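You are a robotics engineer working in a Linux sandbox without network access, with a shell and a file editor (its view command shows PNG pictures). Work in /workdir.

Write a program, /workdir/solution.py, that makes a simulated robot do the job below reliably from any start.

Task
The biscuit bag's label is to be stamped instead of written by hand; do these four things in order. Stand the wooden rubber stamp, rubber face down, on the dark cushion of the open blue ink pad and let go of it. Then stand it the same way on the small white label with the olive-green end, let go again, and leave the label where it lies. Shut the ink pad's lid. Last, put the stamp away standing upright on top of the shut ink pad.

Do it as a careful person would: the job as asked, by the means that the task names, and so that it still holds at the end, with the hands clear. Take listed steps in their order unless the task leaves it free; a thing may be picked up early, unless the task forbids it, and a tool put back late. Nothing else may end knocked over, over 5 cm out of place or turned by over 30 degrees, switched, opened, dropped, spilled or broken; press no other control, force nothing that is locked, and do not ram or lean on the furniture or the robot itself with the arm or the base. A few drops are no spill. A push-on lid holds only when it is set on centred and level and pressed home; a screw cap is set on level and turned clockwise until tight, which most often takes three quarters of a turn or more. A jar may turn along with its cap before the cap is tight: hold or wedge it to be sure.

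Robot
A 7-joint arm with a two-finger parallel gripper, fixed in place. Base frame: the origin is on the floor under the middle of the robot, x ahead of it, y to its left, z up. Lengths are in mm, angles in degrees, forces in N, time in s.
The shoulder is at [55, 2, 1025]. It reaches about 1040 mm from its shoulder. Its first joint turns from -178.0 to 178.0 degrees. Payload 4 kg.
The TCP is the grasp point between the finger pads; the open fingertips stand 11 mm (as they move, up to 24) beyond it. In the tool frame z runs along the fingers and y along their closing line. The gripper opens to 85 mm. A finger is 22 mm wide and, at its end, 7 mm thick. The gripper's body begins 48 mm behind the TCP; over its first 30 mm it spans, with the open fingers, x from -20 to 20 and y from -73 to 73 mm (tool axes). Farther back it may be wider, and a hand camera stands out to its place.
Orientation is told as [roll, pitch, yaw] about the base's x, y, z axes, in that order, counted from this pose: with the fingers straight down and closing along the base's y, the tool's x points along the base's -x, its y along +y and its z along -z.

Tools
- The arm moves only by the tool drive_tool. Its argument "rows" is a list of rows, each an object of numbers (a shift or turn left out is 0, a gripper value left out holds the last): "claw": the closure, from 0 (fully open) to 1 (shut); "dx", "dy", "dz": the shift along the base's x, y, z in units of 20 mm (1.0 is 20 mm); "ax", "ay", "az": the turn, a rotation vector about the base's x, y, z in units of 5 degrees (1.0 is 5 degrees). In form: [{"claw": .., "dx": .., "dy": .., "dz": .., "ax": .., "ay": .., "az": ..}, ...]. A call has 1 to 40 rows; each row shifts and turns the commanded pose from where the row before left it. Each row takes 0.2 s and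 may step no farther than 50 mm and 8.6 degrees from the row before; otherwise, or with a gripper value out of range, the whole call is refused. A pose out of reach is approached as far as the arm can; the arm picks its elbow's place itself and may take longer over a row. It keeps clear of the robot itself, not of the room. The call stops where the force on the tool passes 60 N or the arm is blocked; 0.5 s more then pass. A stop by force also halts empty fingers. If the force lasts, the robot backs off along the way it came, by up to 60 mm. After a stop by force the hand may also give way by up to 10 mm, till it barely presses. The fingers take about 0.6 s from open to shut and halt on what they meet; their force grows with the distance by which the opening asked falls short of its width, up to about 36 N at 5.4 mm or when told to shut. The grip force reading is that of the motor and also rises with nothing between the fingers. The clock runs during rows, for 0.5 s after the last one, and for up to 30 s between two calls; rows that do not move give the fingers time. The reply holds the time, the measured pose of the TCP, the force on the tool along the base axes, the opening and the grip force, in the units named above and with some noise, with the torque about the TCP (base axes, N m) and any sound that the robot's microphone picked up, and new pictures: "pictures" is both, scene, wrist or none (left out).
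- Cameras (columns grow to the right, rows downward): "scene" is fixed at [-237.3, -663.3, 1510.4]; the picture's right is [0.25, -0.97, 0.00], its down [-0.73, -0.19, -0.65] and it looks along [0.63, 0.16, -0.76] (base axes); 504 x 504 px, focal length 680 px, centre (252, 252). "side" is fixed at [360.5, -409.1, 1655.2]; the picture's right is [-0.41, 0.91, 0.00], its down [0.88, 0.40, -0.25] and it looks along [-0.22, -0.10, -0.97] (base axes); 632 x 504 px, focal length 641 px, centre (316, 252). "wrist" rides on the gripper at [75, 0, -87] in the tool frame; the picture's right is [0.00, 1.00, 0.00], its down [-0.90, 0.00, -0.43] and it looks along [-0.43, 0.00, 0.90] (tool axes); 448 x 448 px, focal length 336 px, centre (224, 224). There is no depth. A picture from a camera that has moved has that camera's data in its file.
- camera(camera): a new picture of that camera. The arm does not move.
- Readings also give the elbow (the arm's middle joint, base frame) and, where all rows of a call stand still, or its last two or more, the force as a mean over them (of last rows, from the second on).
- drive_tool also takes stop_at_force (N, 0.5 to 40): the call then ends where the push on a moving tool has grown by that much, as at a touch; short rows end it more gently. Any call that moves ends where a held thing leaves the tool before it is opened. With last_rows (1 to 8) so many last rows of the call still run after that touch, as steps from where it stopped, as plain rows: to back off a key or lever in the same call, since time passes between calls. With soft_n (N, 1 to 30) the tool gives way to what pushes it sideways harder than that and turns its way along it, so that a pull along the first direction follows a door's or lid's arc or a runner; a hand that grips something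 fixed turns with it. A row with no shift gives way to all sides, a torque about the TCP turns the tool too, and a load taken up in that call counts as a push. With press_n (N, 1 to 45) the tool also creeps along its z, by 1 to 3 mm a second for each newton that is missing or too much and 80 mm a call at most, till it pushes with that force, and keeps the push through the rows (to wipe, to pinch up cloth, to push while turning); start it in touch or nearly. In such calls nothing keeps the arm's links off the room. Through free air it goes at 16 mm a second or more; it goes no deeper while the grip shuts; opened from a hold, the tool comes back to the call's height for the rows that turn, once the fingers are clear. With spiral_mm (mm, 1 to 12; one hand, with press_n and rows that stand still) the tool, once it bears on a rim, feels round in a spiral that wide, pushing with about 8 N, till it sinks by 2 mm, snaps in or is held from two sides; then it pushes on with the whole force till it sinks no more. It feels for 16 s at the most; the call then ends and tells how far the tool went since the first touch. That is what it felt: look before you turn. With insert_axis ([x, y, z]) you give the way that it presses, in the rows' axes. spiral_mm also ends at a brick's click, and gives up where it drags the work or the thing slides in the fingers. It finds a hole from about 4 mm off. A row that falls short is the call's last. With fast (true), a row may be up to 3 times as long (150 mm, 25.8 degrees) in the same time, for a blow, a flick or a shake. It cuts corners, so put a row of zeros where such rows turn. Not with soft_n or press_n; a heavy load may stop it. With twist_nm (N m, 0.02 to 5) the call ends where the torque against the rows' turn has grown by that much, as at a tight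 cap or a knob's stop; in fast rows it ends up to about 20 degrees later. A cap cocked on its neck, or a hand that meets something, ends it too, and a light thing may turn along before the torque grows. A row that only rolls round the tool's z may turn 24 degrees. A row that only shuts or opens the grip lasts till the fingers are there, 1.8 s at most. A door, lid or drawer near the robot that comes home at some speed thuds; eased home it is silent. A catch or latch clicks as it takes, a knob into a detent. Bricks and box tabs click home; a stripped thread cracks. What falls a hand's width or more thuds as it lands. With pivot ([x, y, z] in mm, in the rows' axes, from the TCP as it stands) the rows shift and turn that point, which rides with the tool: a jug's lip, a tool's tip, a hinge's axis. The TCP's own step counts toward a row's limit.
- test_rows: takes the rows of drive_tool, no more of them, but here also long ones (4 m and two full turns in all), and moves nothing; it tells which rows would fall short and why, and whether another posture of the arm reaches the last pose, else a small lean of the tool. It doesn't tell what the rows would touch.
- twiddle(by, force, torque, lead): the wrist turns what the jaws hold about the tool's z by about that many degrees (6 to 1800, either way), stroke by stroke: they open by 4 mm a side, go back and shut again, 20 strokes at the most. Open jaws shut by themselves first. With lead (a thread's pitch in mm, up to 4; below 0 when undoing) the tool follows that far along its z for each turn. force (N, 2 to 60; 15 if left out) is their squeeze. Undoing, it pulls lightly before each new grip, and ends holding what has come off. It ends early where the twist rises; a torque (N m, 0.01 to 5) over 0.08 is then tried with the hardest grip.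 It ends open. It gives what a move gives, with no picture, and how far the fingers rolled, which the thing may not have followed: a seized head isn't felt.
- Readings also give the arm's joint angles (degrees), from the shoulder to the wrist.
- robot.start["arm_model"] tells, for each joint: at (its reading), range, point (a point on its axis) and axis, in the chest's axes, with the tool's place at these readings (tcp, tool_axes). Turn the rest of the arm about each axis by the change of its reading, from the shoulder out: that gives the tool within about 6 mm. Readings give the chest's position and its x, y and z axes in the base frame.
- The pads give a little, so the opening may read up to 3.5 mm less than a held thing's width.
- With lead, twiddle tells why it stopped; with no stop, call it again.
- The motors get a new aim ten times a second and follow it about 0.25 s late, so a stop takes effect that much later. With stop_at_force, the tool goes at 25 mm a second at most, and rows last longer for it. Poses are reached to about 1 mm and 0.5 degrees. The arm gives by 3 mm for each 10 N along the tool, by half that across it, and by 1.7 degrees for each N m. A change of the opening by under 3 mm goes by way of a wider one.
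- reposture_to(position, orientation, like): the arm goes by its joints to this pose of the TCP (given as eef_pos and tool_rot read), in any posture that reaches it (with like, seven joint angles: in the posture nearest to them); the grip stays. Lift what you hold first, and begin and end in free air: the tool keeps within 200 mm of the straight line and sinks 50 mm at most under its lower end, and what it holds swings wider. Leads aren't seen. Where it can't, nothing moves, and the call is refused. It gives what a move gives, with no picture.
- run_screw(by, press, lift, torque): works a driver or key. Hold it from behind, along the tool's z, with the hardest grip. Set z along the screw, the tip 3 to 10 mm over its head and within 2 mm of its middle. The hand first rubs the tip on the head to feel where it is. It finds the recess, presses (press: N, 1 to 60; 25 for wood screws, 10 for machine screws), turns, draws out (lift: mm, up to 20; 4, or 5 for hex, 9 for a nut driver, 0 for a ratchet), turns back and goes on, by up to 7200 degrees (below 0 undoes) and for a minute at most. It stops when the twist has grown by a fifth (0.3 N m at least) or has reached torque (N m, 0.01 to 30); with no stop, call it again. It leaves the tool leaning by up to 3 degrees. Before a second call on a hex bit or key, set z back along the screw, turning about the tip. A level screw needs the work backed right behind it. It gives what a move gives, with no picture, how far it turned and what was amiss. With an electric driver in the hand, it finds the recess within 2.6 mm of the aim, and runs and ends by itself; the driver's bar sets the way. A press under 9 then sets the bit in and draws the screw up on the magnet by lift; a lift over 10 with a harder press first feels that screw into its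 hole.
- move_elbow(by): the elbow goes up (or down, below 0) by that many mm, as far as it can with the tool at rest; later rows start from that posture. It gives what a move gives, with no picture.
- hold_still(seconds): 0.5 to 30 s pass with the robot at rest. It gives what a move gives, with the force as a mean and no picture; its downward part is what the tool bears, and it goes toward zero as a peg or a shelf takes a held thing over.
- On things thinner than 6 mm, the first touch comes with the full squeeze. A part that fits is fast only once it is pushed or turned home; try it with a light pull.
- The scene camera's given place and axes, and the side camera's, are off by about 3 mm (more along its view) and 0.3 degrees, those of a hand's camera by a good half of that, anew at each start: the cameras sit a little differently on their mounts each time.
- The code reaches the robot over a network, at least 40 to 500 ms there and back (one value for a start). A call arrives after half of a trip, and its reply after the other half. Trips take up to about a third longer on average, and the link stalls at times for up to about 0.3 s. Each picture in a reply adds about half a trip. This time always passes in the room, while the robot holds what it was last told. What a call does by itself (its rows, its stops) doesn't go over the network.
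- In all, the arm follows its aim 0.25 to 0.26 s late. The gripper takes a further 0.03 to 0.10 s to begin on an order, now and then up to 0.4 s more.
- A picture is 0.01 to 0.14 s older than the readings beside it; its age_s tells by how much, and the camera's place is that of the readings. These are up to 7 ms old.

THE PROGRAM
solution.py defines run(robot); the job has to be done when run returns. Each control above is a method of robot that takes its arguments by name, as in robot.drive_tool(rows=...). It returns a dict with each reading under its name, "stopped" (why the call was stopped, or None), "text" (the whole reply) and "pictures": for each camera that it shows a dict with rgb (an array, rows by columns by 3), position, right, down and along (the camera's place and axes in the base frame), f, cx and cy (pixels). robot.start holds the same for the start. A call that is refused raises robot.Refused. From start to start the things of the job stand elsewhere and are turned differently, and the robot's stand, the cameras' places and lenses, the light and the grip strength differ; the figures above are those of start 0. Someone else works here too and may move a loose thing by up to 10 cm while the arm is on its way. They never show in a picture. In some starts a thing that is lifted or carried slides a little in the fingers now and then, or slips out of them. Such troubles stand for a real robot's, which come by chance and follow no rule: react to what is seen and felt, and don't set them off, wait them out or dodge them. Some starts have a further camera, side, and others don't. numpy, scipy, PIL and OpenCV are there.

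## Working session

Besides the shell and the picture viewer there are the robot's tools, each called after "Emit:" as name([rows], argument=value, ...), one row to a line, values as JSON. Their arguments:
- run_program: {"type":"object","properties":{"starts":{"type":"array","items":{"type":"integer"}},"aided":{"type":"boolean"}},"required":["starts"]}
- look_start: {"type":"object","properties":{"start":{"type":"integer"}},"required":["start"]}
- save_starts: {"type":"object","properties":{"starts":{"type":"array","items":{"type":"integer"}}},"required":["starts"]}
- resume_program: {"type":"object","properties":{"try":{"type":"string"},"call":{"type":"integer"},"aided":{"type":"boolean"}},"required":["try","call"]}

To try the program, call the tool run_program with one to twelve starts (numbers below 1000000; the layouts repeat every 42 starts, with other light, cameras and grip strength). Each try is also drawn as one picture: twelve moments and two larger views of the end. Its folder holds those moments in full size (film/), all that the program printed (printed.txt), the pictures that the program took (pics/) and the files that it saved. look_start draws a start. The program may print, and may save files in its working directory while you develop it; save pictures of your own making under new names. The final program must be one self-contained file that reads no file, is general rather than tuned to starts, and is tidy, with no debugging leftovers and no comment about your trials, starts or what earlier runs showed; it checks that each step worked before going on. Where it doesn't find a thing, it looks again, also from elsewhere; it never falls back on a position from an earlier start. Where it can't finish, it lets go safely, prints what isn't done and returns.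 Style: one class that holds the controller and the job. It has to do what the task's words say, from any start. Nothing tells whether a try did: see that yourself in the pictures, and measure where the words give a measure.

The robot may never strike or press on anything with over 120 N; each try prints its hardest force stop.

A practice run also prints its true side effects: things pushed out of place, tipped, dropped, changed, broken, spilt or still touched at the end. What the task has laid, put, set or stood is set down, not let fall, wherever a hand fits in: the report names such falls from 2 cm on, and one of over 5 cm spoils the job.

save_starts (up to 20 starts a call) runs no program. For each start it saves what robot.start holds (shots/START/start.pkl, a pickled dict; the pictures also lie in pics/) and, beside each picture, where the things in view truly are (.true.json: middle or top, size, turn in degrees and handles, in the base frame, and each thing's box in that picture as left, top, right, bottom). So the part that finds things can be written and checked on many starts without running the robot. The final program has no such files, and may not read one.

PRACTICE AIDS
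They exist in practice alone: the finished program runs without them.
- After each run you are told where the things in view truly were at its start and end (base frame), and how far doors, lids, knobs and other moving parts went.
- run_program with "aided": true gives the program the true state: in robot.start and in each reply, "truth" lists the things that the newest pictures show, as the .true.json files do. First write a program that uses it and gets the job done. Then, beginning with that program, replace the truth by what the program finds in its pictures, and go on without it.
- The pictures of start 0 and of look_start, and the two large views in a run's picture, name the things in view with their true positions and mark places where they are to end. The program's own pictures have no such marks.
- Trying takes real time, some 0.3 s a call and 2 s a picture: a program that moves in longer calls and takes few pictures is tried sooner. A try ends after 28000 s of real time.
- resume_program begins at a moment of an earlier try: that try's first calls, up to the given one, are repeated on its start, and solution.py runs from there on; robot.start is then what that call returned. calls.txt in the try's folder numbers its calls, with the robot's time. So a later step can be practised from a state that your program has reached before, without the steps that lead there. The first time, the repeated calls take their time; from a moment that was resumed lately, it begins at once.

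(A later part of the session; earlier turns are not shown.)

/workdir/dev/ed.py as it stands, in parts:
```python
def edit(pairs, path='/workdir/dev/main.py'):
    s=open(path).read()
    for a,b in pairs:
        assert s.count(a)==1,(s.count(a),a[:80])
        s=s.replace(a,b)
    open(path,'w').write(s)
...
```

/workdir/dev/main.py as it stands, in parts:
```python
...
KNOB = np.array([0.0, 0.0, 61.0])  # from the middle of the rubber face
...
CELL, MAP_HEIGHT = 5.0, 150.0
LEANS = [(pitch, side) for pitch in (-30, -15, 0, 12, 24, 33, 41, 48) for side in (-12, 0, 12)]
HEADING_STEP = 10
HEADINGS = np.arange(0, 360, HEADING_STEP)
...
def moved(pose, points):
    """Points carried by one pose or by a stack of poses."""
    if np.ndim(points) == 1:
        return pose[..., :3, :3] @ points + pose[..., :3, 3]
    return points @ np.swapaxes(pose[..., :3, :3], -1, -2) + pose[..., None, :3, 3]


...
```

```bash
cd /workdir; sed -n 880,1320p dev/main.py; cat dev/t9.py dev/build.sh dev/harness.py
```

```text
        poses = poses_at(marks[:, 0])
        poses[:, :3, 3] += marks[:, 1:]
        return poses

    def drive(self, poses, opening=None, picture=False, **options):
        """Run through the poses and come to rest. Gives the reason if the arm was stopped."""
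        chain = [self.command, *poses, poses[-1]]
        rows = [dict(zip(("dx", "dy", "dz", "ax", "ay", "az"),
                         map(float, np.r_[(b - a)[:3, 3] / 20, turn_between(a, b) / 5])))
                for a, b in zip(chain, chain[1:])]
        if opening is not None:
            rows[0]["claw"] = 1 - opening / FULL_OPENING
        stopped = None
        while rows and not stopped:
            batch, rows = rows[:40], rows[40:]
            shown = {"pictures": "wrist"} if picture and not rows else {}
            reply = self.robot.drive_tool(rows=batch, **options, **shown)
            self.take_in(reply)
            stopped = reply["stopped"]
        astray = np.linalg.norm(self.tool_pose()[:3, 3] - chain[-1][:3, 3]) > 4
        self.command = self.tool_pose() if stopped or astray else chain[-1]
        if picture and (stopped or rows):
            self.take_in(self.robot.camera(camera="wrist"))
        return stopped

    def grip(self, opening):
        self.drive([self.command] * 2, opening)

    def arrived(self, goal):
        return (np.linalg.norm(self.tool_pose()[:3, 3] - goal[:3, 3]) < 5
                and np.linalg.norm(turn_between(self.tool_pose(), goal)) < 4)

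    def travel(self, goal, opening=None):
        """Go to the goal through free space and take a hand picture there."""
        carrying = self.held is not None
        body = self.hand_points(self.reading["width"])
        if carrying:
            body = np.vstack([body, moved(self.held, self.stamp_points(12))])
        else:
            self.raise_elbow()
            if abs(opening - self.reading["width"]) > 10:
                body = np.vstack([body, self.hand_points(opening)])
        for _ in range(2):
            poses = self.route(goal, body, carrying)
            if poses is None:
                return False
            self.drive(poses, opening, picture=True)
            if carrying and not self.holding():
                return False
            if self.arrived(goal):
                return True
        return False

    def raise_elbow(self):
        """Keep the arm's links high above the things on the table."""
        if self.reading["elbow"][2] < self.shoulder[2] + 150:
            self.take_in(self.robot.move_elbow(by=200))

    def holding(self):
        if self.held is not None and abs(self.reading["width"] - GRIPPED) > 9:
            print("The stamp has left the fingers.")
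            self.stamp, self.held = self.tool_pose() @ self.held, None
            self.stamp[2, 3] = self.table
        return self.held is not None

    def back_off(self, picture=True):
        """Draw the open hand back along its fingers."""
        self.drive(self.straight(self.command @ shift(-STAND_OFF * UP), 12), picture=picture)

    # ------------------------------------------------------- moving the stamp

    def seat(self, target):
        """The pose of the stamp standing squarely on the cushion, the label or the lid."""
        if target == "label":  # the stamp leans on its curled white end and must not lever it
            return self.label @ shift(2 * UP) @ turn(y=-4)
        top = CUSHION[2] if target == "cushion" else HINGE[2] + LID_THICKNESS
        return self.pad @ shift(top * UP)

    @staticmethod
    def skew_cost(target, skew):
        """A cost for the stamp standing turned from square."""
        skew = np.abs(wrap(skew, 180))
        return np.minimum(skew / 7, 4 + skew / 20) if target == "label" else (skew / 32) ** 2

    def stands_on(self, target):
        offset = moved(np.linalg.inv(self.seat(target)), self.stamp[:3, 3])
        allowed = (7, 7, 8) if target == "label" else (17, 13, 8)
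        return self.stamp[2, 2] > 0.985 and (np.abs(offset) < allowed).all()

    @staticmethod
    def grasp_poses(attitudes, knob, depth):
        """Tool poses with the middle of the knob this far beyond the grasp point."""
        poses = np.array(attitudes)
        poses[..., :3, 3] = knob - depth * poses[..., :3, 2]
        return poses

    def grasp_cost(self, poses):
        """How hard it is to come and go at these poses with the fingers open."""
        body = self.hand_points(OPENING)
        lean = np.linalg.norm(poses[..., :2, 2], axis=-1)
        return (np.maximum(self.strain(poses), self.strain(shift(2 * HOVER * UP) @ poses))
                + self.crowding(poses, body, 30, ("stamp", "table"))
                + self.crowding(poses @ shift(-STAND_OFF * UP), body, 30, ("stamp",)) / 2
                + np.where(moved(poses, body)[..., 2].min(-1) < self.table + 2, np.inf, 0)
                + lean ** 2 + 6 * poses[..., 2, 1] ** 2)

    def plan_transfer(self, target):
        """The grasp on the standing stamp and its skew on the target. On the cushion the skew
        is chosen so that the next move, to the label, is an easy one too."""
        def survey(seat):
            poses = self.grasp_poses(self.attitudes, moved(seat, KNOB), 1)
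            return SimpleNamespace(poses=poses, cost=self.grasp_cost(poses),
                                   roll=self.roll_of(poses), yaw=bearing(seat[:3, 0]))

        def links(source, sink, change):
            """The cost of each grasp when the stamp is turned by so much on its way."""
            later = (np.arange(len(HEADINGS)) + round(change / HEADING_STEP)) % len(HEADINGS)
            return source.cost + sink.cost[later] + ((sink.roll[later] - source.roll) / 130) ** 2

        source, sink = survey(self.stamp), survey(self.seat(target))
        source.cost += self.effort(source.poses)
        onward = np.zeros(len(HEADINGS))
        if target == "cushion":
            label = survey(self.label)
            onward = [min(self.skew_cost("label", last)
                          + links(sink, label, label.yaw + last - sink.yaw - skew).min()
                          for last in HEADINGS) for skew in HEADINGS]
        cost = np.array([links(source, sink, sink.yaw + skew - source.yaw)
                         + self.skew_cost(target, skew) + min(later, 30)
                         for skew, later in zip(HEADINGS, onward)])
        if not np.isfinite(cost.min()):
            return None
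        skew, heading, lean = np.unravel_index(cost.argmin(), cost.shape)
        return SimpleNamespace(attitude=source.poses[heading, lean], depth=1, skew=HEADINGS[skew])

    def plan_raising(self):
        """A slanting grasp on the fallen stamp, after which the hand can hold it upright."""
        axis = bearing(self.stamp[:3, 2])
        attitudes = [turn(z=axis + heading + aside) @ turn(y=-pitch) @ DOWNWARD
                     for heading in (0, 180) for aside in (-20, -10, 0, 10, 20)
                     for pitch in range(-60, 61, 10)]
        seat = self.free_spot()
        seats = np.array([seat @ turn(z=yaw) for yaw in range(0, 360, 30)])
        plans = []
        for depth in (8, 13):
            poses = self.grasp_poses(attitudes, moved(self.stamp, KNOB), depth)
            square = 20 * (poses[:, :3, 1] @ self.stamp[:3, 2]) ** 2 + depth / 10
            for pose, cost in zip(poses, self.grasp_cost(poses) + square):
                if np.isfinite(cost):
                    cost += self.grasp_cost(seats @ np.linalg.inv(self.stamp) @ pose).min()
                    plans.append((cost, SimpleNamespace(attitude=pose, depth=depth, skew=0)))
        cost, plan = min(plans, key=lambda entry: entry[0], default=(np.inf, None))
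        return plan if np.isfinite(cost) else None

    def free_spot(self):
        """A pose on the bare table near the stamp, away from its edge and from all things."""
        here = (self.stamp if self.held is None else self.command)[:3, 3]
        spots = np.array([shift((here[0] + x, here[1] + y, self.table))
                          for x, y in grid(*[range(-160, 161, 20)] * 2)])
        places = spots[:, :3, 3]
        cost = (self.crowding(spots, np.vstack([ring(45, 12), ring(70, 90)]), 40, ("stamp", "table"))
                + np.linalg.norm((places - here)[:, :2], axis=1) / 100 + self.edge_cost(places)
                + 50 * (np.linalg.norm(places - self.label[:3, 3], axis=1) < 75)
                + np.maximum(np.linalg.norm((places - self.shoulder)[:, :2], axis=1) - 680, 0) / 50)
        return spots[cost.argmin()]

    def pick(self, plan):
        """Take the stamp by its knob and lift it. Gives up if the stamp is not where it was."""
        def grasp():
            return self.grasp_poses(plan.attitude, moved(self.stamp, KNOB), plan.depth)

        def still_there():
            before = self.stamp
            return (self.see("stamp") and np.linalg.norm(moved(self.stamp - before, KNOB)) < 15
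                    and self.stamp[:3, 2] @ before[:3, 2] > 0.9)

        if not (self.travel(grasp() @ shift(-STAND_OFF * UP), OPENING) and still_there()):
            return False
        stopped = self.drive(self.straight(grasp(), 6), picture=True, stop_at_force=6)
        if stopped or not still_there():
            self.back_off()
            return False
        error = (grasp() - self.tool_pose())[:3, 3]
        self.drive(self.straight(shift(error) @ self.command, 4), stop_at_force=6)
        self.grip(GRIPPED + 7)
        self.grip(0)
        if abs(self.reading["width"] - GRIPPED) > 4:
            self.grip(OPENING)
            self.back_off()
            return False
        self.held = self.gripped = np.linalg.inv(self.tool_pose()) @ self.stamp
        self.stamp = None
        self.drive(self.straight(shift(HOVER * UP) @ self.command, 5), picture=True)
        if not self.holding():
            return False
        self.see_held()
        aside = np.clip(moved(self.held, KNOB)[1], -4, 4)  # in truth the fingers centre the knob
        self.squint += aside
        self.held = self.gripped = shift((0, -aside, 0)) @ self.held
        return True

    def setting_pose(self, seat, target, skew):
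        """The tool pose that stands the held stamp on the seat, as near the skew as is easy."""
        skews = skew + HEADINGS
        poses = np.array([seat @ turn(z=angle) for angle in skews]) @ np.linalg.inv(self.held)
        cost = self.grasp_cost(poses) + self.effort(poses)
        if target:
            cost += self.skew_cost(target, skews) + np.abs(wrap(skews - skew)) / 8
        return poses[cost.argmin()] if np.isfinite(cost.min()) else None

    def peeking_pose(self, goal, seat):
        """A pose near the goal from which the hand camera sees the seat past the held stamp."""
        offsets = grid(range(-75, 76, 15), range(-75, 76, 15), (35, 50))
        poses = np.array([shift(offset) @ goal for offset in offsets])
        eye = SimpleNamespace(**vars(self.views["wrist"]))
        eye.origin, eye.axes = self.eye[:3, 3], self.eye[:3, :3].T
        hidden = grown(self.silhouette(eye, self.stamp_parts(self.held, eye)), 12) | eye.robot
        spots = moved(seat, grid(np.linspace(-28, 28, 8), (-13, 0, 13), [0]))
        pixels = self.project(eye, moved(np.linalg.inv(poses), spots))
        blind = ndimage.map_coordinates(hidden.astype(np.uint8), pixels.T[::-1], order=0, cval=1)
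        body = np.vstack([self.hand_points(GRIPPED), moved(self.held, self.stamp_points(12))])
        cost = (12 * blind.mean(0) + self.strain(poses) + self.crowding(poses, body, 25)
                + np.linalg.norm(offsets, axis=1) / 50 + self.edge_cost(poses[:, :3, 3])
                + np.linalg.norm((poses - self.command)[:, :3, 3], axis=1) / 100)
        return poses[cost.argmin()]

    def place(self, target, skew):
        """Carry the stamp over, looking at it and at the target on the way, and set it down."""
        thing = "label" if target == "label" else "pad"
        sighted = False
        for _ in range(ATTEMPTS):
            seat = self.seat(target)
            goal = self.setting_pose(seat, target, skew)
            if goal is None:
                return False
            foot = np.linalg.inv(seat) @ self.tool_pose() @ self.held
            if sighted and np.hypot(*foot[:2, 3]) < 6 and foot[2, 3] < HOVER + 8 and foot[2, 2] > 0.98:
                return self.set_down(goal)
            if not self.travel(shift(HOVER * UP) @ goal if sighted else self.peeking_pose(goal, seat)):
                return False
            self.see_held()
            if self.see(thing):
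                sighted = np.linalg.norm((self.seat(target) - seat)[:3, 3]) < 15
            elif self.has_moved(thing):
                sighted = False
            elif not sighted:
                return False
        return False

    def set_down(self, goal):
        """Lower the stamp until it bears, let go and draw back."""
        stopped = self.drive(self.straight(shift(-18 * UP) @ goal, 2.5), stop_at_force=4)
        if not self.holding():
            return False
        if not stopped:
            self.drive(self.straight(shift(HOVER * UP) @ goal, 5))
            return False
        self.stamp, self.held = self.tool_pose() @ self.held, None
        self.grip(OPENING)
        self.back_off()
        return True

    def put_down(self, seats):
        """Stand the held stamp on the first of these seats that works."""
        for seat in seats:
            goal = self.setting_pose(seat, None, 0) if self.holding() else None
            for _ in range(2):
                if goal is not None and self.travel(shift(HOVER * UP) @ goal):
                    self.see_held()
                    goal = self.setting_pose(seat, None, 0)
                    if goal is not None and self.arrived(shift(HOVER * UP) @ goal):
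                        break
                else:
                    goal = None
            if goal is not None and self.set_down(goal):
                return

    def transfer(self, target):
        """One attempt to stand the stamp on the target. Tells whether it is seen standing there."""
        standing = self.stamp[2, 2] > 0.9
        plan = self.plan_transfer(target) if standing else self.plan_raising()
        if plan is None:
            for place in (self.stamp, self.seat(target)):
                self.look_round(place[:3, 3])
            plan = self.plan_transfer(target) if standing else self.plan_raising()
        if plan is None:
            raise RuntimeError(f"there is no clear way to bring the stamp to the {target}")
        origin = self.stamp
        placed = self.pick(plan) and standing and self.place(target, plan.skew)
        if self.holding():
            self.put_down(([origin] if standing else []) + [self.free_spot()])
        if self.holding():
            raise RuntimeError("there is no place to set the stamp down")
        if self.reading["width"] < OPENING - 10:
            self.back_off()
        if not (placed and self.see("stamp")):
            self.find("stamp", fresh=True)
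        if placed and self.stands_on(target):
            if target == "label":  # the stamp covers it, so a label in sight has been missed
                return not (self.see("label") or self.has_moved("label")) or self.stands_on(target)
            self.see("pad")
            return self.stands_on(target)
        thing = "label" if target == "label" else "pad"
        if thing == "pad" or np.linalg.norm((self.stamp - self.label)[:2, 3]) > 60:
            self.find(thing, fresh=True)
        return False

    # ------------------------------------------------------------------ the lid

    def lid_arcs(self, attitudes):
        """For each attitude, a pose short of the lid and then those at which the shut fingers
        bear on its outside, all the way round; and how far the tip then stands off the lid."""
        tip, reach = np.array([0.0, 0.0, 24.0]), 54.0
        fingers = np.vstack([filled(box, 4) for box in self.hand_boxes(0)[:8]]) - tip
        angles = np.linspace(self.lid + 12, 0, int(self.lid / 5) + 4)
        poses = np.repeat(attitudes[:, None], len(angles), 1)
        along, hooks = attitudes[:, :3, 2], np.zeros(poses.shape[:2])
        for i, angle in enumerate(angles):
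            lid = self.pad_boxes(self.pad, angle)[2][0]
            local = fingers @ np.swapaxes(lid[:3, :3].T @ attitudes[:, :3, :3], 1, 2)
            hooks[:, i] = -np.where(local[..., 1] > reach - LID_LENGTH - 1, local[..., 2], 0).min(1)
            places = moved(lid, np.outer(LID_THICKNESS + hooks[:, i], UP) - (0, reach, 0))
            sunk = np.maximum(self.table + 14 - places[:, 2:], 0)
            poses[:, i, :3, 3] = places + along * (sunk / along[:, 2:] - tip[2])
        return np.concatenate([poses[:, :1] @ shift(-45 * UP), poses], 1), hooks.max(1)

    def plan_push(self):
        """The attitude of the fingers on the lid, and how far from its middle they bear."""
        attitudes = self.attitudes.reshape(-1, 4, 4)
        poses, hooks = self.lid_arcs(attitudes)
        ease = (self.strain(poses).max(1) + self.effort(poses[:, 0]) + (hooks / 14) ** 2
                + 2 * (attitudes[:, :2, 2] ** 2).sum(1) + 12 * attitudes[:, 2, 1] ** 2)
        easiest, body = ease.argsort()[:300], self.hand_points(0)
        samples = poses[easiest][:, np.r_[0, 1:poses.shape[1]:4]]
        least, plan = np.inf, None
        for aside in (0, -20, 20, -38, 38):
            cost = ease[easiest] + (aside / 22) ** 2
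            if cost.min() < least:
                cost += self.crowding(shift(aside * self.pad[:3, 0]) @ samples, body, 30,
                                      ("pad", "table")).max(1)
            if cost.min() < least:
                least, plan = cost.min(), (attitudes[easiest[cost.argmin()]], aside)
        return plan

    def push_lid(self):
        """One attempt to lead the lid round its hinge with the fingertips and press it home."""
        def arc():
            return shift(aside * self.pad[:3, 0]) @ self.lid_arcs(attitude[None])[0][0]

        plan, before = self.plan_push(), self.pad
        if plan is None:
            self.look_round(moved(self.pad, 1.5 * HINGE))
            return
        attitude, aside = plan
        if not self.travel(arc()[0], 0):
            return
        if self.see("pad", shown=0.25) and np.abs(self.pad - before)[:3].max() > 10:
            return
        poses = arc()
        path = [*self.straight(poses[1], 6), *poses[2:],
                *(shift(-depth * UP) @ poses[-1] for depth in np.arange(1.5, 9, 1.5))]
        stopped = self.drive(path, stop_at_force=8)
        if stopped and np.linalg.norm((self.tool_pose() - poses[-1])[:3, 3]) < 8:
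            self.lid = 0.0
        self.drive(self.straight(shift(15 * UP) @ self.command, 8))
        self.back_off(picture=False)

    # ------------------------------------------------------------------ the job

    def look_round(self, point):
        """Look at a place from several sides, to tell free space from clutter's shadows."""
        outward = unit(point - self.shoulder)[:2]
        for slant in (0.4 * outward, 0.4 * outward[::-1] * [1, -1], 0.4 * outward[::-1] * [-1, 1]):
            self.look_at(point, 340, slant)

    def take_stock(self):
        for thing in ("pad", "label", "stamp"):
            self.find(thing)
        self.open_map()
        for place in (self.label[:3, 3], moved(self.pad, 1.5 * HINGE), self.stamp[:3, 3]):
            if self.clearance(place[None] + 60 * UP, ("table", "pad", "stamp"))[0] < 90:
                self.look_round(place)

    def ink_stamp(self):
        if not any(self.transfer("cushion") for _ in range(ATTEMPTS)):
            raise RuntimeError("the stamp would not stand on the cushion")

    def stamp_label(self):
        for _ in range(ATTEMPTS):
            if self.transfer("label"):
                return
            if not self.stands_on("cushion"):  # it has stood elsewhere and lost ink
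                self.ink_stamp()
        raise RuntimeError("the stamp would not stand on the label")

    def shut_lid(self):
        self.find("pad", fresh=True)
        for _ in range(ATTEMPTS):
            self.push_lid()
            self.find("pad", fresh=True)
            if self.lid < 6:
                self.lid = 0.0
                return
        raise RuntimeError("the lid would not shut")

    def put_away(self):
        if not any(self.transfer("lid") for _ in range(ATTEMPTS)):
            raise RuntimeError("the stamp would not stand on the lid")

    def withdraw(self):
        """Set down what is still held, and take the hand well clear."""
        if self.holding():
            self.put_down([self.free_spot()])
        if self.holding():
            self.drive(self.straight(shift(-(MAP_HEIGHT + 50) * UP) @ self.command, 4),
                       stop_at_force=4)
            self.held = None
            self.grip(OPENING)
            self.back_off(picture=False)
        self.drive(self.straight(self.command @ shift(-STAND_OFF * UP), 15))

    def run(self):
        steps = [(self.take_stock, "find the ink pad, the label and the stamp"),
                 (self.ink_stamp, "stand the stamp on the cushion"),
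                 (self.stamp_label, "stand the stamp on the label"),
                 (self.shut_lid, "shut the lid"),
                 (self.put_away, "stand the stamp on the shut ink pad")]
        try:
            while steps:
                steps[0][0]()
                print(f"Done: {steps.pop(0)[1]}.")
        except Exception as trouble:  # whatever it is, the hand has to let go safely
            print(f"Stopped: {trouble}. Not done: {'; '.join(name for _, name in steps)}.")
        self.withdraw()


def run(robot):
    StampJob(robot).run()
import sys; sys.path.insert(0,'/workdir/dev')
from rp import *
def state(r,upto):
    views=[]
    for j,d,take in replay(r):
        take(); views+= [j.views[n] for n in d['pics']]
        if d['n']==upto: break
    j.command=j.tool_pose(); j.uncarved=views; j.open_map(); j.update_map(); return j
if __name__=='__main__':
  for r,n in (('runs/015_start237',10),('runs/015_start33333',22)):
    j=state(r,n); print(j.upper_arm,j.forearm,j.hand_length,j.shoulder)
    H=shift((219,-728,750))@turn(z=-131)
    def true_gap(p):
        l=moved(np.linalg.inv(H),p); return np.linalg.norm(np.maximum(np.abs(l-(0,0,46))-(40,40,46),0),axis=-1).min(-1)
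    body=j.hand_points(OPENING,8)
    for side in (0,12,-12,24,-24,36,-36):
        A=np.array([turn(z=h)@turn(x=side,y=-p)@DOWNWARD for h in HEADINGS for p in (-30,-15,0,12,24,33,41,48)])
        P=j.grasp_poses(A,moved(j.seat('label'),KNOB),1)
        st=np.maximum(j.strain(P),j.strain(shift(48*UP)@P))
        g=j.clearance(moved(P,body),('stamp','table')).min(-1); t=true_gap(moved(P,body))
        ok=st<6
        if ok.any():
            a=np.where(ok,g,-1).argmax(); b=np.where(ok,t,-1).argmax()
            print(side,'hull best',g[a].round(),'true',t[a].round(),'strain',st[a].round(1),P[a,:3,2].round(2),'roll',j.roll_of(P[a]).round(),'| true best',t[b].round(),'hull',g[b].round(),P[b,:3,2].round(2),j.roll_of(P[b]).round())
#!/bin/bash
cd /workdir
if [ "$1" = final ]; then cp dev/main.py solution.py
elif [ -n "$1" ]; then (cat dev/main.py dev/harness.py; echo "MODE = '$*'.split()"; cat dev/inject.py) > solution.py
else cat dev/main.py dev/harness.py > solution.py; fi
python -m py_compile solution.py && echo built


# ---------------- dev harness
import time as _time, pickle as _pickle, traceback as _tb, functools as _ft
class Logged(StampJob):
    def __init__(self, robot):
        self.logf = open("log.txt", "w"); self.truth = {}; self.depth = 0; self.npic = 0; self.dump = []; self.was_free = False; self.t0 = _time.process_time()
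        super().__init__(robot)
    def log(self, *a):
        print(f"{self.reading.get('clock',0):6.1f} p{self.npic:<3d}" + " " * self.depth, *a, file=self.logf, flush=True)
    def take_in(self, reply):
        for t in reply.get("truth") or []:
            o = self.truth.get(t["name"])
            if o and "centre" in t and "biscuit" not in t["name"] and "tart" not in t["name"] and (t["name"] != "rubber stamp" or (self.held is None and self.stamp is not None and self.was_free)):
                if np.linalg.norm(np.subtract(o["centre"], t["centre"])) > 4 and t["name"] != "ink pad lid" or abs(o.get("now", 0) - t.get("now", 0)) > 2: self.log("!!! MOVED", t["name"], o["centre"], "->", t["centre"], t.get("now", ""))
            if t["name"] == "rubber stamp": self.was_free = self.held is None
            self.truth[t["name"]] = t
        super().take_in(reply)
        if reply.get("pictures"):
            self.npic += 1
            pics = {n: {**p, "rgb": None} for n, p in reply["pictures"].items()}
            self.dump.append(dict(reading={k: v for k, v in self.reading.items() if k not in ("pictures", "truth", "text")}, pics=pics, truth=dict(self.truth), fresh=[t["name"] for t in reply.get("truth") or []],
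                 state={k: getattr(self, k) for k in "pad lid label stamp held gripped squint table table_measured".split()}))
    def err(self, thing, pose):
        name = {"pad": "ink pad", "stamp": "rubber stamp", "label": "sticky label"}[thing]
        s = f"{np.round(pose[:3,3],1)} yaw {bearing(pose[:3,0]):.1f} tilt {np.degrees(np.arccos(min(pose[2,2],1))):.1f}"
        t = self.truth.get(name)
        if t and "centre" in t:
            c = moved(pose, np.array([0, 0, {"pad": 7, "stamp": 39, "label": 2}[thing]], float))
            s += f" ERR {np.round(c - t['centre'],1)} {wrap(bearing(pose[:3,0]) - t['yaw'], 180):.1f} truetilt {t.get('tilt')}"
        return s
    def see(self, thing, shown=0.35):
        ok = super().see(thing, shown)
        self.log("see", thing, ok, self.err(thing, getattr(self, thing)) if ok else "", f"lid {self.lid:.0f}" if ok and thing == "pad" else "")
        return ok
    def spot(self, thing, cameras):
        r = super().spot(thing, cameras)
        self.log("  spot", thing, cameras, [(round(float(f.score), 2), round(float(f.shown), 2), np.round(f.pose[:3, 3]).astype(int).tolist()) for f in r[:4]])
        return r
    def see_held(self):
        before = self.held; super().see_held(); ok = self.held is not before
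        k = moved(self.held, KNOB)
        self.log("held", ok, self.err("stamp", self.tool_pose() @ self.held), "knob", np.round(k, 1))
        return ok
    def fit_loose(self, *a):
        r = super().fit_loose(*a); self.log(f"  loose {r[0]:.2f}"); return r
    def drive(self, poses, opening=None, picture=False, **options):
        r = super().drive(poses, opening, picture, **options)
        g = poses[-1]; t = self.tool_pose()
        self.log(f"drive n={len(poses)} op={opening} {options or ''} -> {np.round(t[:3,3],1)} z{np.round(t[:3,2],2)} roll {self.roll_of(t):.0f} off {np.linalg.norm((t-g)[:3,3]):.1f}/{np.linalg.norm(turn_between(t,g)):.1f} w={self.reading['width']} g={self.reading['grasp_force']} F={self.reading['wrist_force']} j={np.round(self.reading['joint angles']).astype(int).tolist()}", "STOP " + str(r)[8:60] if r else "")
        return r
    def route(self, *a):
        r = super().route(*a)
        if r is None: self.log("NO ROUTE to", np.round(a[0][:3, 3]))
        return r
    def run(self):
        try:
            super().run()
        except Exception:
            _tb.print_exc(file=self.logf); print(_tb.format_exc()[-900:])
        self.log("cpu", round(_time.process_time() - self.t0))
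        _pickle.dump(dict(dump=self.dump, model=self.robot.start["arm_model"]), open("dump.pkl", "wb"))
        if self.map is not None:
            np.savez_compressed("map.npz", solid=self.map.distance < 3, low=self.map.low, pad=self.pad, label=self.label)
def _wrapm(name):
    def m(self, *a, **k):
        if name == "raise_elbow" and self.reading["elbow"][2] > self.shoulder[2] + 150: return
        self.log(">" + name, *[x for x in a if isinstance(x, (str, int, float, np.integer))]); self.depth += 1
        t = _time.process_time()
        try:
            r = getattr(super(Logged, self), name)(*a, **k)
        finally:
            self.depth -= 1
        d = {k: (v if np.ndim(v) == 0 else np.round(v[:3, 2], 2)) for k, v in vars(r).items()} if isinstance(r, SimpleNamespace) else r if not isinstance(r, np.ndarray) else ""
        if isinstance(r, tuple): d = (np.round(r[0][:3, 2], 2), r[1])
        if r is not None or name.startswith("plan"): self.log("<" + name, d, f"{_time.process_time() - t:.1f}s")
        return r
    setattr(Logged, name, m)
for _n in "find look_round plan_transfer plan_raising plan_push pick place set_down put_down raise_elbow has_moved transfer push_lid withdraw".split():
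    if hasattr(StampJob, _n): _wrapm(_n)
def run(robot):
    Logged(robot).run()
```

```bash
cd /workdir; ls runs | tail -12; ls runs/015_start237; cat runs/015_start237/printed.txt; cut -c1-220 runs/015_start237/log.txt | grep -v "spot\|loose" | head -90
```

```text
014_start37
014_start40
015_start123456
015_start1301
015_start20011
015_start237
015_start2468
015_start33333
015_start47001
015_start5077
015_start777001
015_start9123
calls.txt
dump.pkl
film
film.png
log.txt
map.npz
pics
printed.txt
solution.py
Done: find the ink pad, the label and the stamp.
Done: stand the stamp on the cushion.
Stopped: there is no clear way to bring the stamp to the label. Not done: stand the stamp on the label; shut the lid; stand the stamp on the shut ink pad.
   0.0 p1   >find pad
   4.9 p2    drive n=11 op=85.0  -> [ 340.9 -549.9  962.7] z[-0.35 -0.2  -0.91] roll -99 off 0.9/0.2 w=85.3 g=0.0 F=[0.0, 0.0, -0.3] j=[-50, 48, 4, 52, 21, 83, -101] 
   4.9 p2    see pad True [ 285.2 -581.1  751.6] yaw 171.2 tilt 0.0 lid 116
   4.9 p2   >find label
   9.7 p3    drive n=12 op=85.0  -> [ 181.8 -737.6  968.9] z[-0.14 -0.38 -0.91] roll -35 off 0.6/0.2 w=85.3 g=0.0 F=[0.2, -0.5, 0.1] j=[-78, 52, -9, 45, 23, 66, -42] 
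   9.7 p3    see label True [ 158.7 -795.5  751.6] yaw 171.9 tilt 0.0 
   9.7 p3   >find stamp
  13.9 p4    drive n=13 op=85.0  -> [ 158.6 -480.5  969.3] z[-0.07 -0.4  -0.91] roll -30 off 0.7/0.2 w=85.3 g=0.1 F=[0.7, 0.3, -0.5] j=[-81, 17, -12, 108, 26, 38, -48] 
  13.9 p4    see stamp True [ 144.6 -540.   751.6] yaw 123.4 tilt 0.3 
  13.9 p4   >look_round
  18.5 p5    drive n=11 op=85.0  -> [ 179.2 -675.5  951.9] z[-0.11 -0.64 -0.76] roll -29 off 0.6/0.4 w=85.3 g=0.1 F=[0.7, 0.5, 0.3] j=[-71, 35, 3, 90, 44, 24, -64] 
  21.5 p6    drive n=9 op=85.0  -> [ 218.4 -724.1  966. ] z[-0.35 -0.42 -0.84] roll -64 off 0.9/0.4 w=85.3 g=0.1 F=[-0.1, 0.6, -0.7] j=[-65, 54, 4, 45, 28, 68, -71] 
  26.6 p7    drive n=19 op=85.0  -> [  53.  -734.   951.7] z[ 0.57 -0.33 -0.75] roll 76 off 0.8/0.2 w=85.3 g=0.1 F=[0.4, 1.0, 0.2] j=[-124, 69, -67, 45, 24, 66, 60] 
  26.6 p7   >look_round
  30.7 p8    drive n=12 op=85.0  -> [ 198.3 -541.1  963.3] z[ 0.42 -0.5  -0.75] roll 38 off 0.7/0.2 w=85.3 g=0.1 F=[0.0, 0.2, -0.5] j=[-127, 34, -56, 110, 20, 14, 18] 
  35.8 p9    drive n=18 op=85.0  -> [ 370.3 -555.6  962.7] z[-0.5  -0.42 -0.75] roll -98 off 1.2/0.1 w=85.3 g=0.0 F=[1.2, 0.0, 0.1] j=[-34, 52, 20, 56, 26, 77, -99] 
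  40.7 p10   drive n=17 op=85.0  -> [ 180.8 -635.3  977.4] z[ 0.26 -0.   -0.97] roll -94 off 1.8/0.2 w=85.3 g=0.0 F=[0.8, -0.8, -0.9] j=[-86, 50, 2, 44, -17, 86, -92] 
  40.7 p10  >transfer cushion
  40.7 p10   >plan_transfer cushion
  40.7 p10   <plan_transfer {'attitude': array([-0.2 , -0.04, -0.98]), 'depth': 1, 'skew': np.int64(0)} 1.7s
  40.7 p10   >pick
  45.3 p11    drive n=9 op=58.0  -> [ 157.9 -537.8  872.7] z[-0.21 -0.04 -0.98] roll -98 off 1.0/0.1 w=58.1 g=0.1 F=[0.0, -0.1, 0.4] j=[-66, 42, 12, 79, 5, 60, -97] 
  45.3 p11    see stamp True [ 143.5 -537.9  751.6] yaw 122.6 tilt 0.7 
  48.8 p12    drive n=11 op=None {'stop_at_force': 6} -> [ 146.2 -537.7  814.2] z[-0.21 -0.04 -0.98] roll -96 off 1.9/0.2 w=58.1 g=0.1 F=[0.0, -0.6, 0.9] j=[-67, 46, 12, 83, 4, 52, -97] 
  48.8 p12    see stamp True [ 144.3 -537.6  751.6] yaw 122.5 tilt 0.8 
  50.0 p12    drive n=1 op=None {'stop_at_force': 6} -> [ 145.  -537.5  813.4] z[-0.21 -0.04 -0.98] roll -96 off 1.5/0.1 w=58.1 g=0.1 F=[0.7, 0.4, 0.3] j=[-67, 46, 12, 84, 4, 52, -97] 
  51.4 p12    drive n=2 op=38.0  -> [ 145.  -537.5  813.4] z[-0.21 -0.04 -0.98] roll -96 off 1.5/0.1 w=38.1 g=0.1 F=[0.5, -0.6, 0.4] j=[-67, 46, 12, 83, 4, 52, -97] 
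  52.7 p12    drive n=2 op=0  -> [ 145.1 -537.6  813.5] z[-0.21 -0.04 -0.98] roll -96 off 1.6/0.2 w=31.0 g=42.3 F=[-0.2, 0.0, -0.1] j=[-67, 46, 12, 83, 4, 52, -96] 
  54.5 p13    drive n=5 op=None  -> [ 144.8 -537.6  837.1] z[-0.21 -0.04 -0.98] roll -96 off 1.2/0.2 w=31.0 g=41.7 F=[-1.0, 0.1, -0.3] j=[-67, 44, 12, 82, 4, 55, -96] 
  54.5 p13    held True [ 143.  -537.4  774.7] yaw 121.0 tilt 1.6 knob [-0.2  0.4  1.4]
  54.5 p13   <pick True 0.8s
  54.5 p13   >place cushion 0
  58.9 p14    drive n=14 op=None  -> [ 256.9 -551.8  863.9] z[-0.09 -0.16 -0.98] roll -54 off 2.0/0.1 w=31.0 g=41.9 F=[-0.4, -0.4, -1.4] j=[-68, 43, -2, 79, 13, 52, -61] 
  58.9 p14    held True [ 256.  -552.3  801.6] yaw 173.0 tilt 0.9 knob [-0.2  0.9  1.3]
  58.9 p14    see pad True [ 286.4 -582.9  751.6] yaw 171.1 tilt 0.0 lid 116
  61.7 p15    drive n=7 op=None  -> [ 288.7 -583.8  852.4] z[-0.09 -0.14 -0.99] roll -57 off 1.6/0.2 w=31.0 g=41.4 F=[0.3, 0.1, -1.4] j=[-66, 49, -2, 68, 12, 59, -62] 
  61.7 p15    held True [ 287.8 -582.2  790. ] yaw 170.4 tilt 0.7 knob [-0.6  1.   1.3]
  61.7 p15    see pad True [ 286.5 -582.4  751.6] yaw 171.1 tilt 0.0 lid 116
  61.7 p15    >set_down
  65.3 p15     drive n=17 op=None {'stop_at_force': 4} -> [ 288.7 -584.   828.4] z[-0.09 -0.15 -0.98] roll -57 off 18.5/0.4 w=31.0 g=41.5 F=[1.0, 0.1, 0.5] j=[-66, 50, -3, 70, 13, 54, -64] STOP in row 12: the force on th
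  66.8 p15     drive n=2 op=58.0  -> [ 288.7 -584.   828.4] z[-0.09 -0.15 -0.98] roll -57 off 0.0/0.0 w=58.1 g=0.0 F=[0.0, -0.1, -0.6] j=[-66, 50, -3, 70, 13, 54, -64] 
  68.8 p16     drive n=6 op=None  -> [ 294.  -574.4  887.3] z[-0.09 -0.15 -0.98] roll -58 off 0.6/0.0 w=58.1 g=0.1 F=[0.1, -0.1, 0.2] j=[-65, 46, -3, 68, 12, 61, -63] 
  68.8 p16    <set_down True 0.1s
  68.8 p16   <place True 1.9s
  68.8 p16   see stamp True [ 287.4 -583.6  765.7] yaw -8.3 tilt 0.6 
  68.8 p16   see pad True [ 286.5 -582.1  751.6] yaw 171.1 tilt 0.0 lid 116
  68.8 p16  <transfer True 4.9s
  68.8 p16  >transfer label
  68.8 p16   >plan_transfer label
  68.8 p16   <plan_transfer None 1.6s
  68.8 p16   >look_round
  74.6 p17    drive n=13 op=85.0  -> [ 287.6 -461.   965.2] z[-0.   -0.65 -0.76] roll -42 off 1.0/0.2 w=84.6 g=0.1 F=[-0.3, 0.7, -0.7] j=[-35, 18, 18, 119, 61, 23, -94] 
  77.9 p18    drive n=11 op=85.0  -> [ 380.7 -504.9  964.7] z[-0.5  -0.42 -0.76] roll -102 off 1.3/0.3 w=84.6 g=0.1 F=[-0.1, 0.6, -0.2] j=[-30, 48, 18, 63, 28, 78, -105] 
  81.8 p19    drive n=14 op=85.0  -> [ 249.6 -591.5  995.8] z[ 0.  0. -1.] roll -98 off 2.1/0.3 w=84.6 g=0.0 F=[0.4, -0.2, 0.0] j=[-70, 47, 7, 44, -6, 89, -95] 
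  81.8 p19   >look_round
  86.8 p20    drive n=19 op=85.0  -> [ 179.9 -676.1  951.8] z[-0.12 -0.65 -0.75] roll -29 off 2.3/0.2 w=84.6 g=0.2 F=[-0.2, -0.3, 0.6] j=[-65, 36, 11, 90, 34, 21, -56] 
  89.7 p21    drive n=9 op=85.0  -> [ 218.6 -724.5  966.8] z[-0.35 -0.41 -0.84] roll -64 off 2.2/0.5 w=84.6 g=0.0 F=[0.0, 0.3, -0.5] j=[-62, 55, 13, 43, 20, 68, -67] 
  94.7 p22    drive n=19 op=85.0  -> [  52.5 -734.7  951.7] z[ 0.57 -0.33 -0.75] roll 76 off 2.1/0.2 w=84.6 g=0.1 F=[0.2, -0.7, 0.3] j=[-123, 67, -60, 45, 16, 65, 64] 
  94.7 p22   >plan_transfer label
  94.7 p22   <plan_transfer None 1.0s
  94.7 p22  >withdraw
  97.3 p22   drive n=4 op=None  -> [  18.7 -715.3  997.1] z[ 0.57 -0.33 -0.75] roll 79 off 2.1/0.2 w=84.6 g=0.1 F=[0.0, -0.9, -0.6] j=[-126, 64, -62, 43, 16, 72, 64] 
  97.3 p22  cpu 19
```

```bash
cd /workdir; cd dev; python t9.py; cat ed.py; cat rp.py
```

```text
def edit(pairs, path='/workdir/dev/main.py'):
    s=open(path).read()
    for a,b in pairs:
        assert s.count(a)==1,(s.count(a),a[:80])
        s=s.replace(a,b)
    open(path,'w').write(s)
def between(a,b,new,path='/workdir/dev/main.py'):
    s=open(path).read()
    assert s.count(a)==1,(s.count(a),a); i=s.index(a); j=s.index(b,i+1)
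    open(path,'w').write(s[:i]+new+s[j:])
import sys,json,pickle,types,glob,os
import numpy as np
from PIL import Image
exec(open('/workdir/dev/main.py').read())
def replay(r):
    """yield (job, entry) with views and state as they were when each picture came in"""
    P=pickle.load(open(r+'/dump.pkl','rb')); D=P['dump']
    files=sorted(glob.glob(r+'/pics/*.png')); k=0; j=None
    for n,d in enumerate(D):
        fs=files[k:k+len(d['pics'])]; k+=len(fs)
        def load(d=d,fs=fs):
            for f in fs:
                name=f.split('_')[-1][:-4]; d['pics'][name]['rgb']=np.array(Image.open(f).convert('RGB'))
            return {**d['reading'],'pictures':d['pics'],'arm_model':P['model']}
        if j is None: j=StampJob(types.SimpleNamespace(start=load()))
        def take(d=d,load=load):
            for a,v in d['state'].items(): setattr(j,a,v)
            j.take_in(load()); j.uncarved=[]
        d['n']=n+1; d['files']=fs
        yield j,d,take
def overlay(j,d,partsets,cam='wrist',pix=None):
    im=(255*(d['pics'][cam]['rgb']/255)**0.65).astype(np.uint8); im=cv2.resize(im,None,fx=2,fy=2,interpolation=cv2.INTER_CUBIC)
    for parts,col in partsets:
        for p in parts: cv2.polylines(im,[cv2.convexHull(np.round((j.project(j.views[cam],p)+.5)*2-.5).astype(np.int32))],True,col,1)
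    if pix is not None:
        for p in pix: cv2.circle(im,tuple(np.round((p+.5)*2-.5).astype(int).tolist()),1,(255,0,0),-1)
    return imTraceback (most recent call last):
  File "/workdir/dev/t9.py", line 11, in <module>
    j=state(r,n); print(j.upper_arm,j.forearm,j.hand_length,j.shoulder)
  File "/workdir/dev/t9.py", line 5, in state
    for j,d,take in replay(r):
                    ~~~~~~^^^
  File "/workdir/dev/rp.py", line 7, in replay
    P=pickle.load(open(r+'/dump.pkl','rb')); D=P['dump']
                  ~~~~^^^^^^^^^^^^^^^^^^^^
FileNotFoundError: [Errno 2] No such file or directory: 'runs/015_start237/dump.pkl'
```

View /workdir/runs/015_start237/film.png

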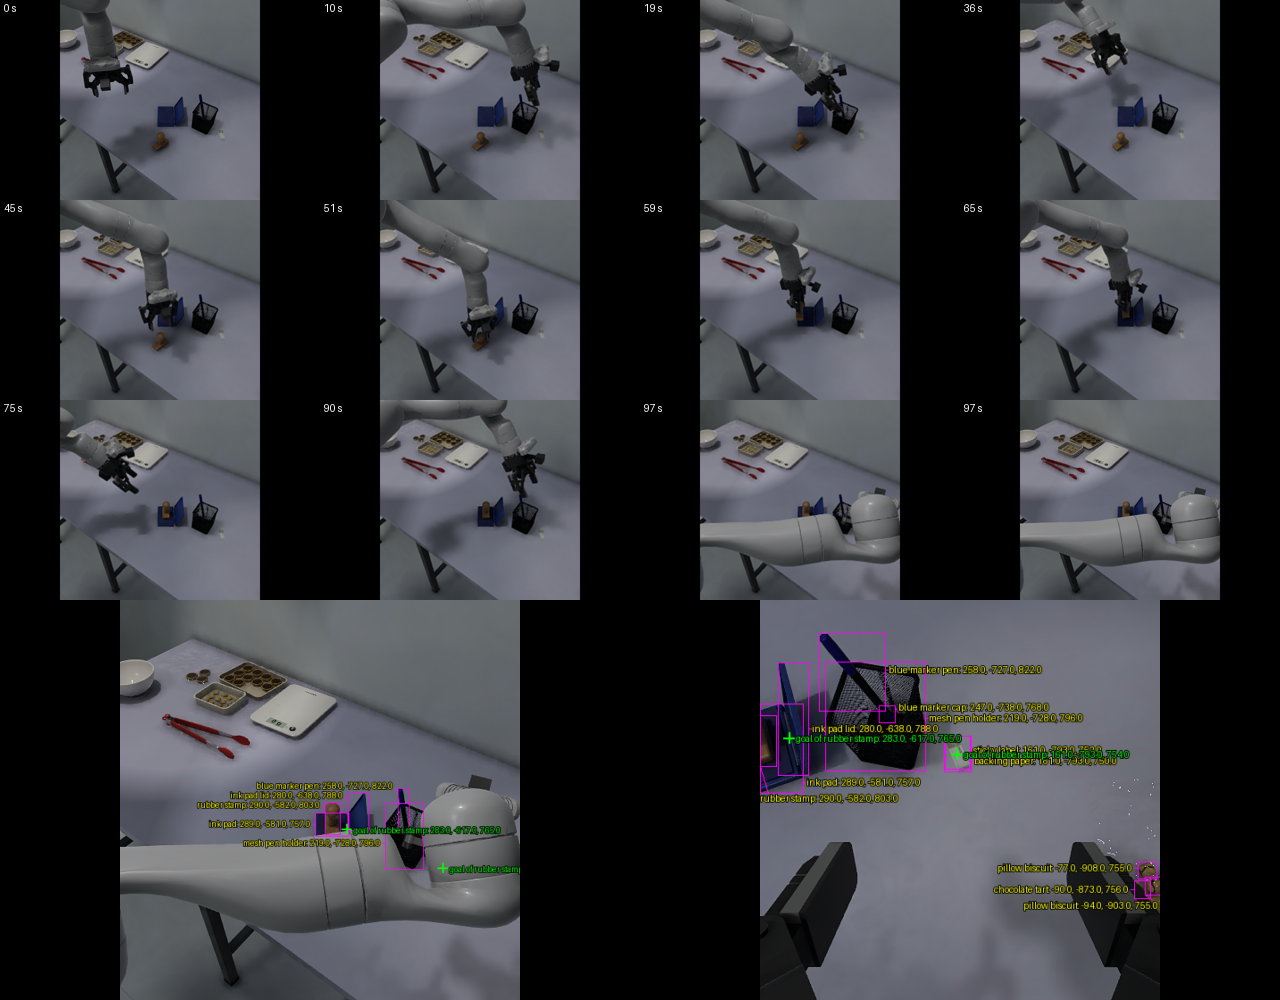

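```bash
cd /workdir; python dev/t9.py
```

```text
420.7694618196525 314.421214297 309.50003231017604 [  55.    -2.1 1024.7]
0 hull best 0.0 true 0.0 strain 1.4 [-0.32 -0.38 -0.87] roll 123.0 | true best 6.0 hull 0.0 [-0.2  -0.35 -0.91] -44.0
12 hull best 0.0 true 0.0 strain 2.0 [-0.36 -0.4  -0.85] roll 142.0 | true best 12.0 hull 0.0 [-0.1  -0.44 -0.89] -52.0
-12 hull best 0.0 true 0.0 strain 0.6 [-0.33 -0.42 -0.85] roll 102.0 | true best 18.0 hull 0.0 [-0.01 -0.33 -0.94] 131.0
24 hull best 11.0 true 29.0 strain 2.1 [ 0.31 -0.26 -0.91] roll -41.0 | true best 29.0 hull 11.0 [ 0.31 -0.26 -0.91] -41.0
-24 hull best 5.0 true 4.0 strain 1.2 [ 0.59 -0.29 -0.76] roll 106.0 | true best 29.0 hull 0.0 [ 0.31 -0.26 -0.91] 139.0
36 hull best 25.0 true 26.0 strain 1.1 [ 0.56 -0.29 -0.78] roll -45.0 | true best 30.0 hull 22.0 [ 0.51 -0.29 -0.81] -26.0
-36 hull best 11.0 true 12.0 strain 1.1 [ 0.67 -0.35 -0.66] roll 118.0 | true best 25.0 hull 2.0 [ 0.52 -0.32 -0.79] 135.0
420.70528877113014 314.4009701002845 309.50008077543373 [  56.    -3.8 1024.9]
0 hull best 0.0 true 0.0 strain 1.1 [-0.32 -0.38 -0.87] roll 123.0 | true best 3.0 hull 0.0 [-0.2  -0.35 -0.91] -44.0
12 hull best 5.0 true 12.0 strain 1.7 [ 0.08 -0.28 -0.96] roll -37.0 | true best 18.0 hull 2.0 [ 0.03 -0.29 -0.96] -48.0
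-12 hull best 2.0 true 0.0 strain 2.0 [ 0.36 -0.4  -0.85] roll -160.0 | true best 16.0 hull 0.0 [-0.01 -0.33 -0.94] 131.0
24 hull best 15.0 true 25.0 strain 1.6 [ 0.31 -0.26 -0.91] roll -41.0 | true best 25.0 hull 15.0 [ 0.31 -0.26 -0.91] -41.0
-24 hull best 9.0 true 6.0 strain 1.7 [ 0.69 -0.26 -0.68] roll 109.0 | true best 25.0 hull 0.0 [ 0.31 -0.26 -0.91] 139.0
36 hull best 25.0 true 23.0 strain 0.8 [ 0.56 -0.29 -0.78] roll -45.0 | true best 26.0 hull 25.0 [ 0.51 -0.29 -0.81] -26.0
-36 hull best 13.0 true 17.0 strain 1.5 [ 0.61 -0.3  -0.73] roll 127.0 | true best 22.0 hull 3.0 [ 0.52 -0.32 -0.79] 134.0
```

```bash
cd /workdir; sed -i 's/for side in (0,12,-12,24,-24,36,-36)/for side in (12,-12,18,20,22,24,-22)/' dev/t9.py; python dev/t9.py; ls runs/015_start237/pics | head -30
```

```text
420.7694618196525 314.421214297 309.50003231017604 [  55.    -2.1 1024.7]
12 hull best 0.0 true 0.0 strain 2.0 [-0.36 -0.4  -0.85] roll 142.0 | true best 12.0 hull 0.0 [-0.1  -0.44 -0.89] -52.0
-12 hull best 0.0 true 0.0 strain 0.6 [-0.33 -0.42 -0.85] roll 102.0 | true best 18.0 hull 0.0 [-0.01 -0.33 -0.94] 131.0
18 hull best 5.0 true 15.0 strain 1.3 [ 0.22 -0.3  -0.93] roll -23.0 | true best 21.0 hull 0.0 [ 0.1  -0.35 -0.93] -46.0
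20 hull best 2.0 true 0.0 strain 0.4 [ 0.49 -0.33 -0.81] roll -86.0 | true best 21.0 hull 0.0 [ 0.13 -0.37 -0.92] -46.0
22 hull best 10.0 true 8.0 strain 1.9 [ 0.36 -0.26 -0.89] roll -70.0 | true best 21.0 hull 5.0 [ 0.24 -0.29 -0.93] -53.0
24 hull best 11.0 true 29.0 strain 2.1 [ 0.31 -0.26 -0.91] roll -41.0 | true best 29.0 hull 11.0 [ 0.31 -0.26 -0.91] -41.0
-22 hull best 5.0 true 4.0 strain 2.0 [ 0.58 -0.26 -0.77] roll 106.0 | true best 21.0 hull 0.0 [ 0.24 -0.29 -0.93] 127.0
420.70528877113014 314.4009701002845 309.50008077543373 [  56.    -3.8 1024.9]
12 hull best 5.0 true 12.0 strain 1.7 [ 0.08 -0.28 -0.96] roll -37.0 | true best 18.0 hull 2.0 [ 0.03 -0.29 -0.96] -48.0
-12 hull best 2.0 true 0.0 strain 2.0 [ 0.36 -0.4  -0.85] roll -160.0 | true best 16.0 hull 0.0 [-0.01 -0.33 -0.94] 131.0
18 hull best 12.0 true 7.0 strain 1.9 [ 0.27 -0.25 -0.93] roll -12.0 | true best 17.0 hull 2.0 [ 0.1  -0.35 -0.93] -46.0
20 hull best 15.0 true 8.0 strain 1.7 [ 0.3  -0.26 -0.92] roll -11.0 | true best 18.0 hull 9.0 [ 0.22 -0.26 -0.94] -53.0
22 hull best 15.0 true 9.0 strain 1.5 [ 0.33 -0.26 -0.91] roll -10.0 | true best 18.0 hull 9.0 [ 0.24 -0.29 -0.93] -53.0
24 hull best 15.0 true 25.0 strain 1.6 [ 0.31 -0.26 -0.91] roll -41.0 | true best 25.0 hull 15.0 [ 0.31 -0.26 -0.91] -41.0
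-22 hull best 5.0 true 3.0 strain 1.5 [ 0.58 -0.26 -0.77] roll 106.0 | true best 18.0 hull 0.0 [ 0.24 -0.29 -0.93] 127.0
000_scene.json
000_scene.png
000_side.json
000_side.png
000_wrist.json
000_wrist.png
001_wrist.json
001_wrist.png
002_wrist.json
002_wrist.png
004_wrist.json
004_wrist.png
005_wrist.json
005_wrist.png
007_wrist.json
007_wrist.png
008_wrist.json
008_wrist.png
010_wrist.json
010_wrist.png
011_wrist.json
011_wrist.png
013_wrist.json
013_wrist.png
014_wrist.json
014_wrist.png
016_wrist.json
016_wrist.png
021_wrist.json
021_wrist.png
```

```bash
cd /workdir/dev; cp main.py main_v15.py; python - <<'E'
from ed import *
edit([
("""LEANS = [(pitch, side) for pitch in (-30, -15, 0, 12, 24, 33, 41, 48) for side in (-12, 0, 12)]
""","""LEANS = list(itertools.product((-30, -15, 0, 12, 24, 33, 41, 48), (-24, -12, 0, 12, 24)))
DEPTHS = np.array([[7.0 if abs(side) > 20 else 1.0] for _, side in LEANS])  # to spare the neck
"""),
("""                + lean ** 2 + 6 * poses[..., 2, 1] ** 2)""","""                + lean ** 2 + 6 * poses[..., 2, 1] ** 2 + 30 * poses[..., 2, 1] ** 4)"""),
("moved(seat, KNOB), 1)","moved(seat, KNOB), DEPTHS)"),
("""        return SimpleNamespace(attitude=source.poses[heading, lean], depth=1, skew=HEADINGS[skew])""",
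"""        return SimpleNamespace(attitude=source.poses[heading, lean], depth=DEPTHS[lean],
                               skew=HEADINGS[skew])"""),
])
E
sed -i 's/d = {k: (v if np.ndim(v) == 0 else np.round(v\[:3, 2\], 2))/d = {k: (v if np.ndim(v) < 2 else np.round(v[:3, 1:3].T, 2).tolist())/' harness.py; grep -n "np.ndim(v)" harness.py; ./build.sh
```

```text
74:        d = {k: (v if np.ndim(v) < 2 else np.round(v[:3, 1:3].T, 2).tolist()) for k, v in vars(r).items()} if isinstance(r, SimpleNamespace) else r if not isinstance(r, np.ndarray) else ""
built
```

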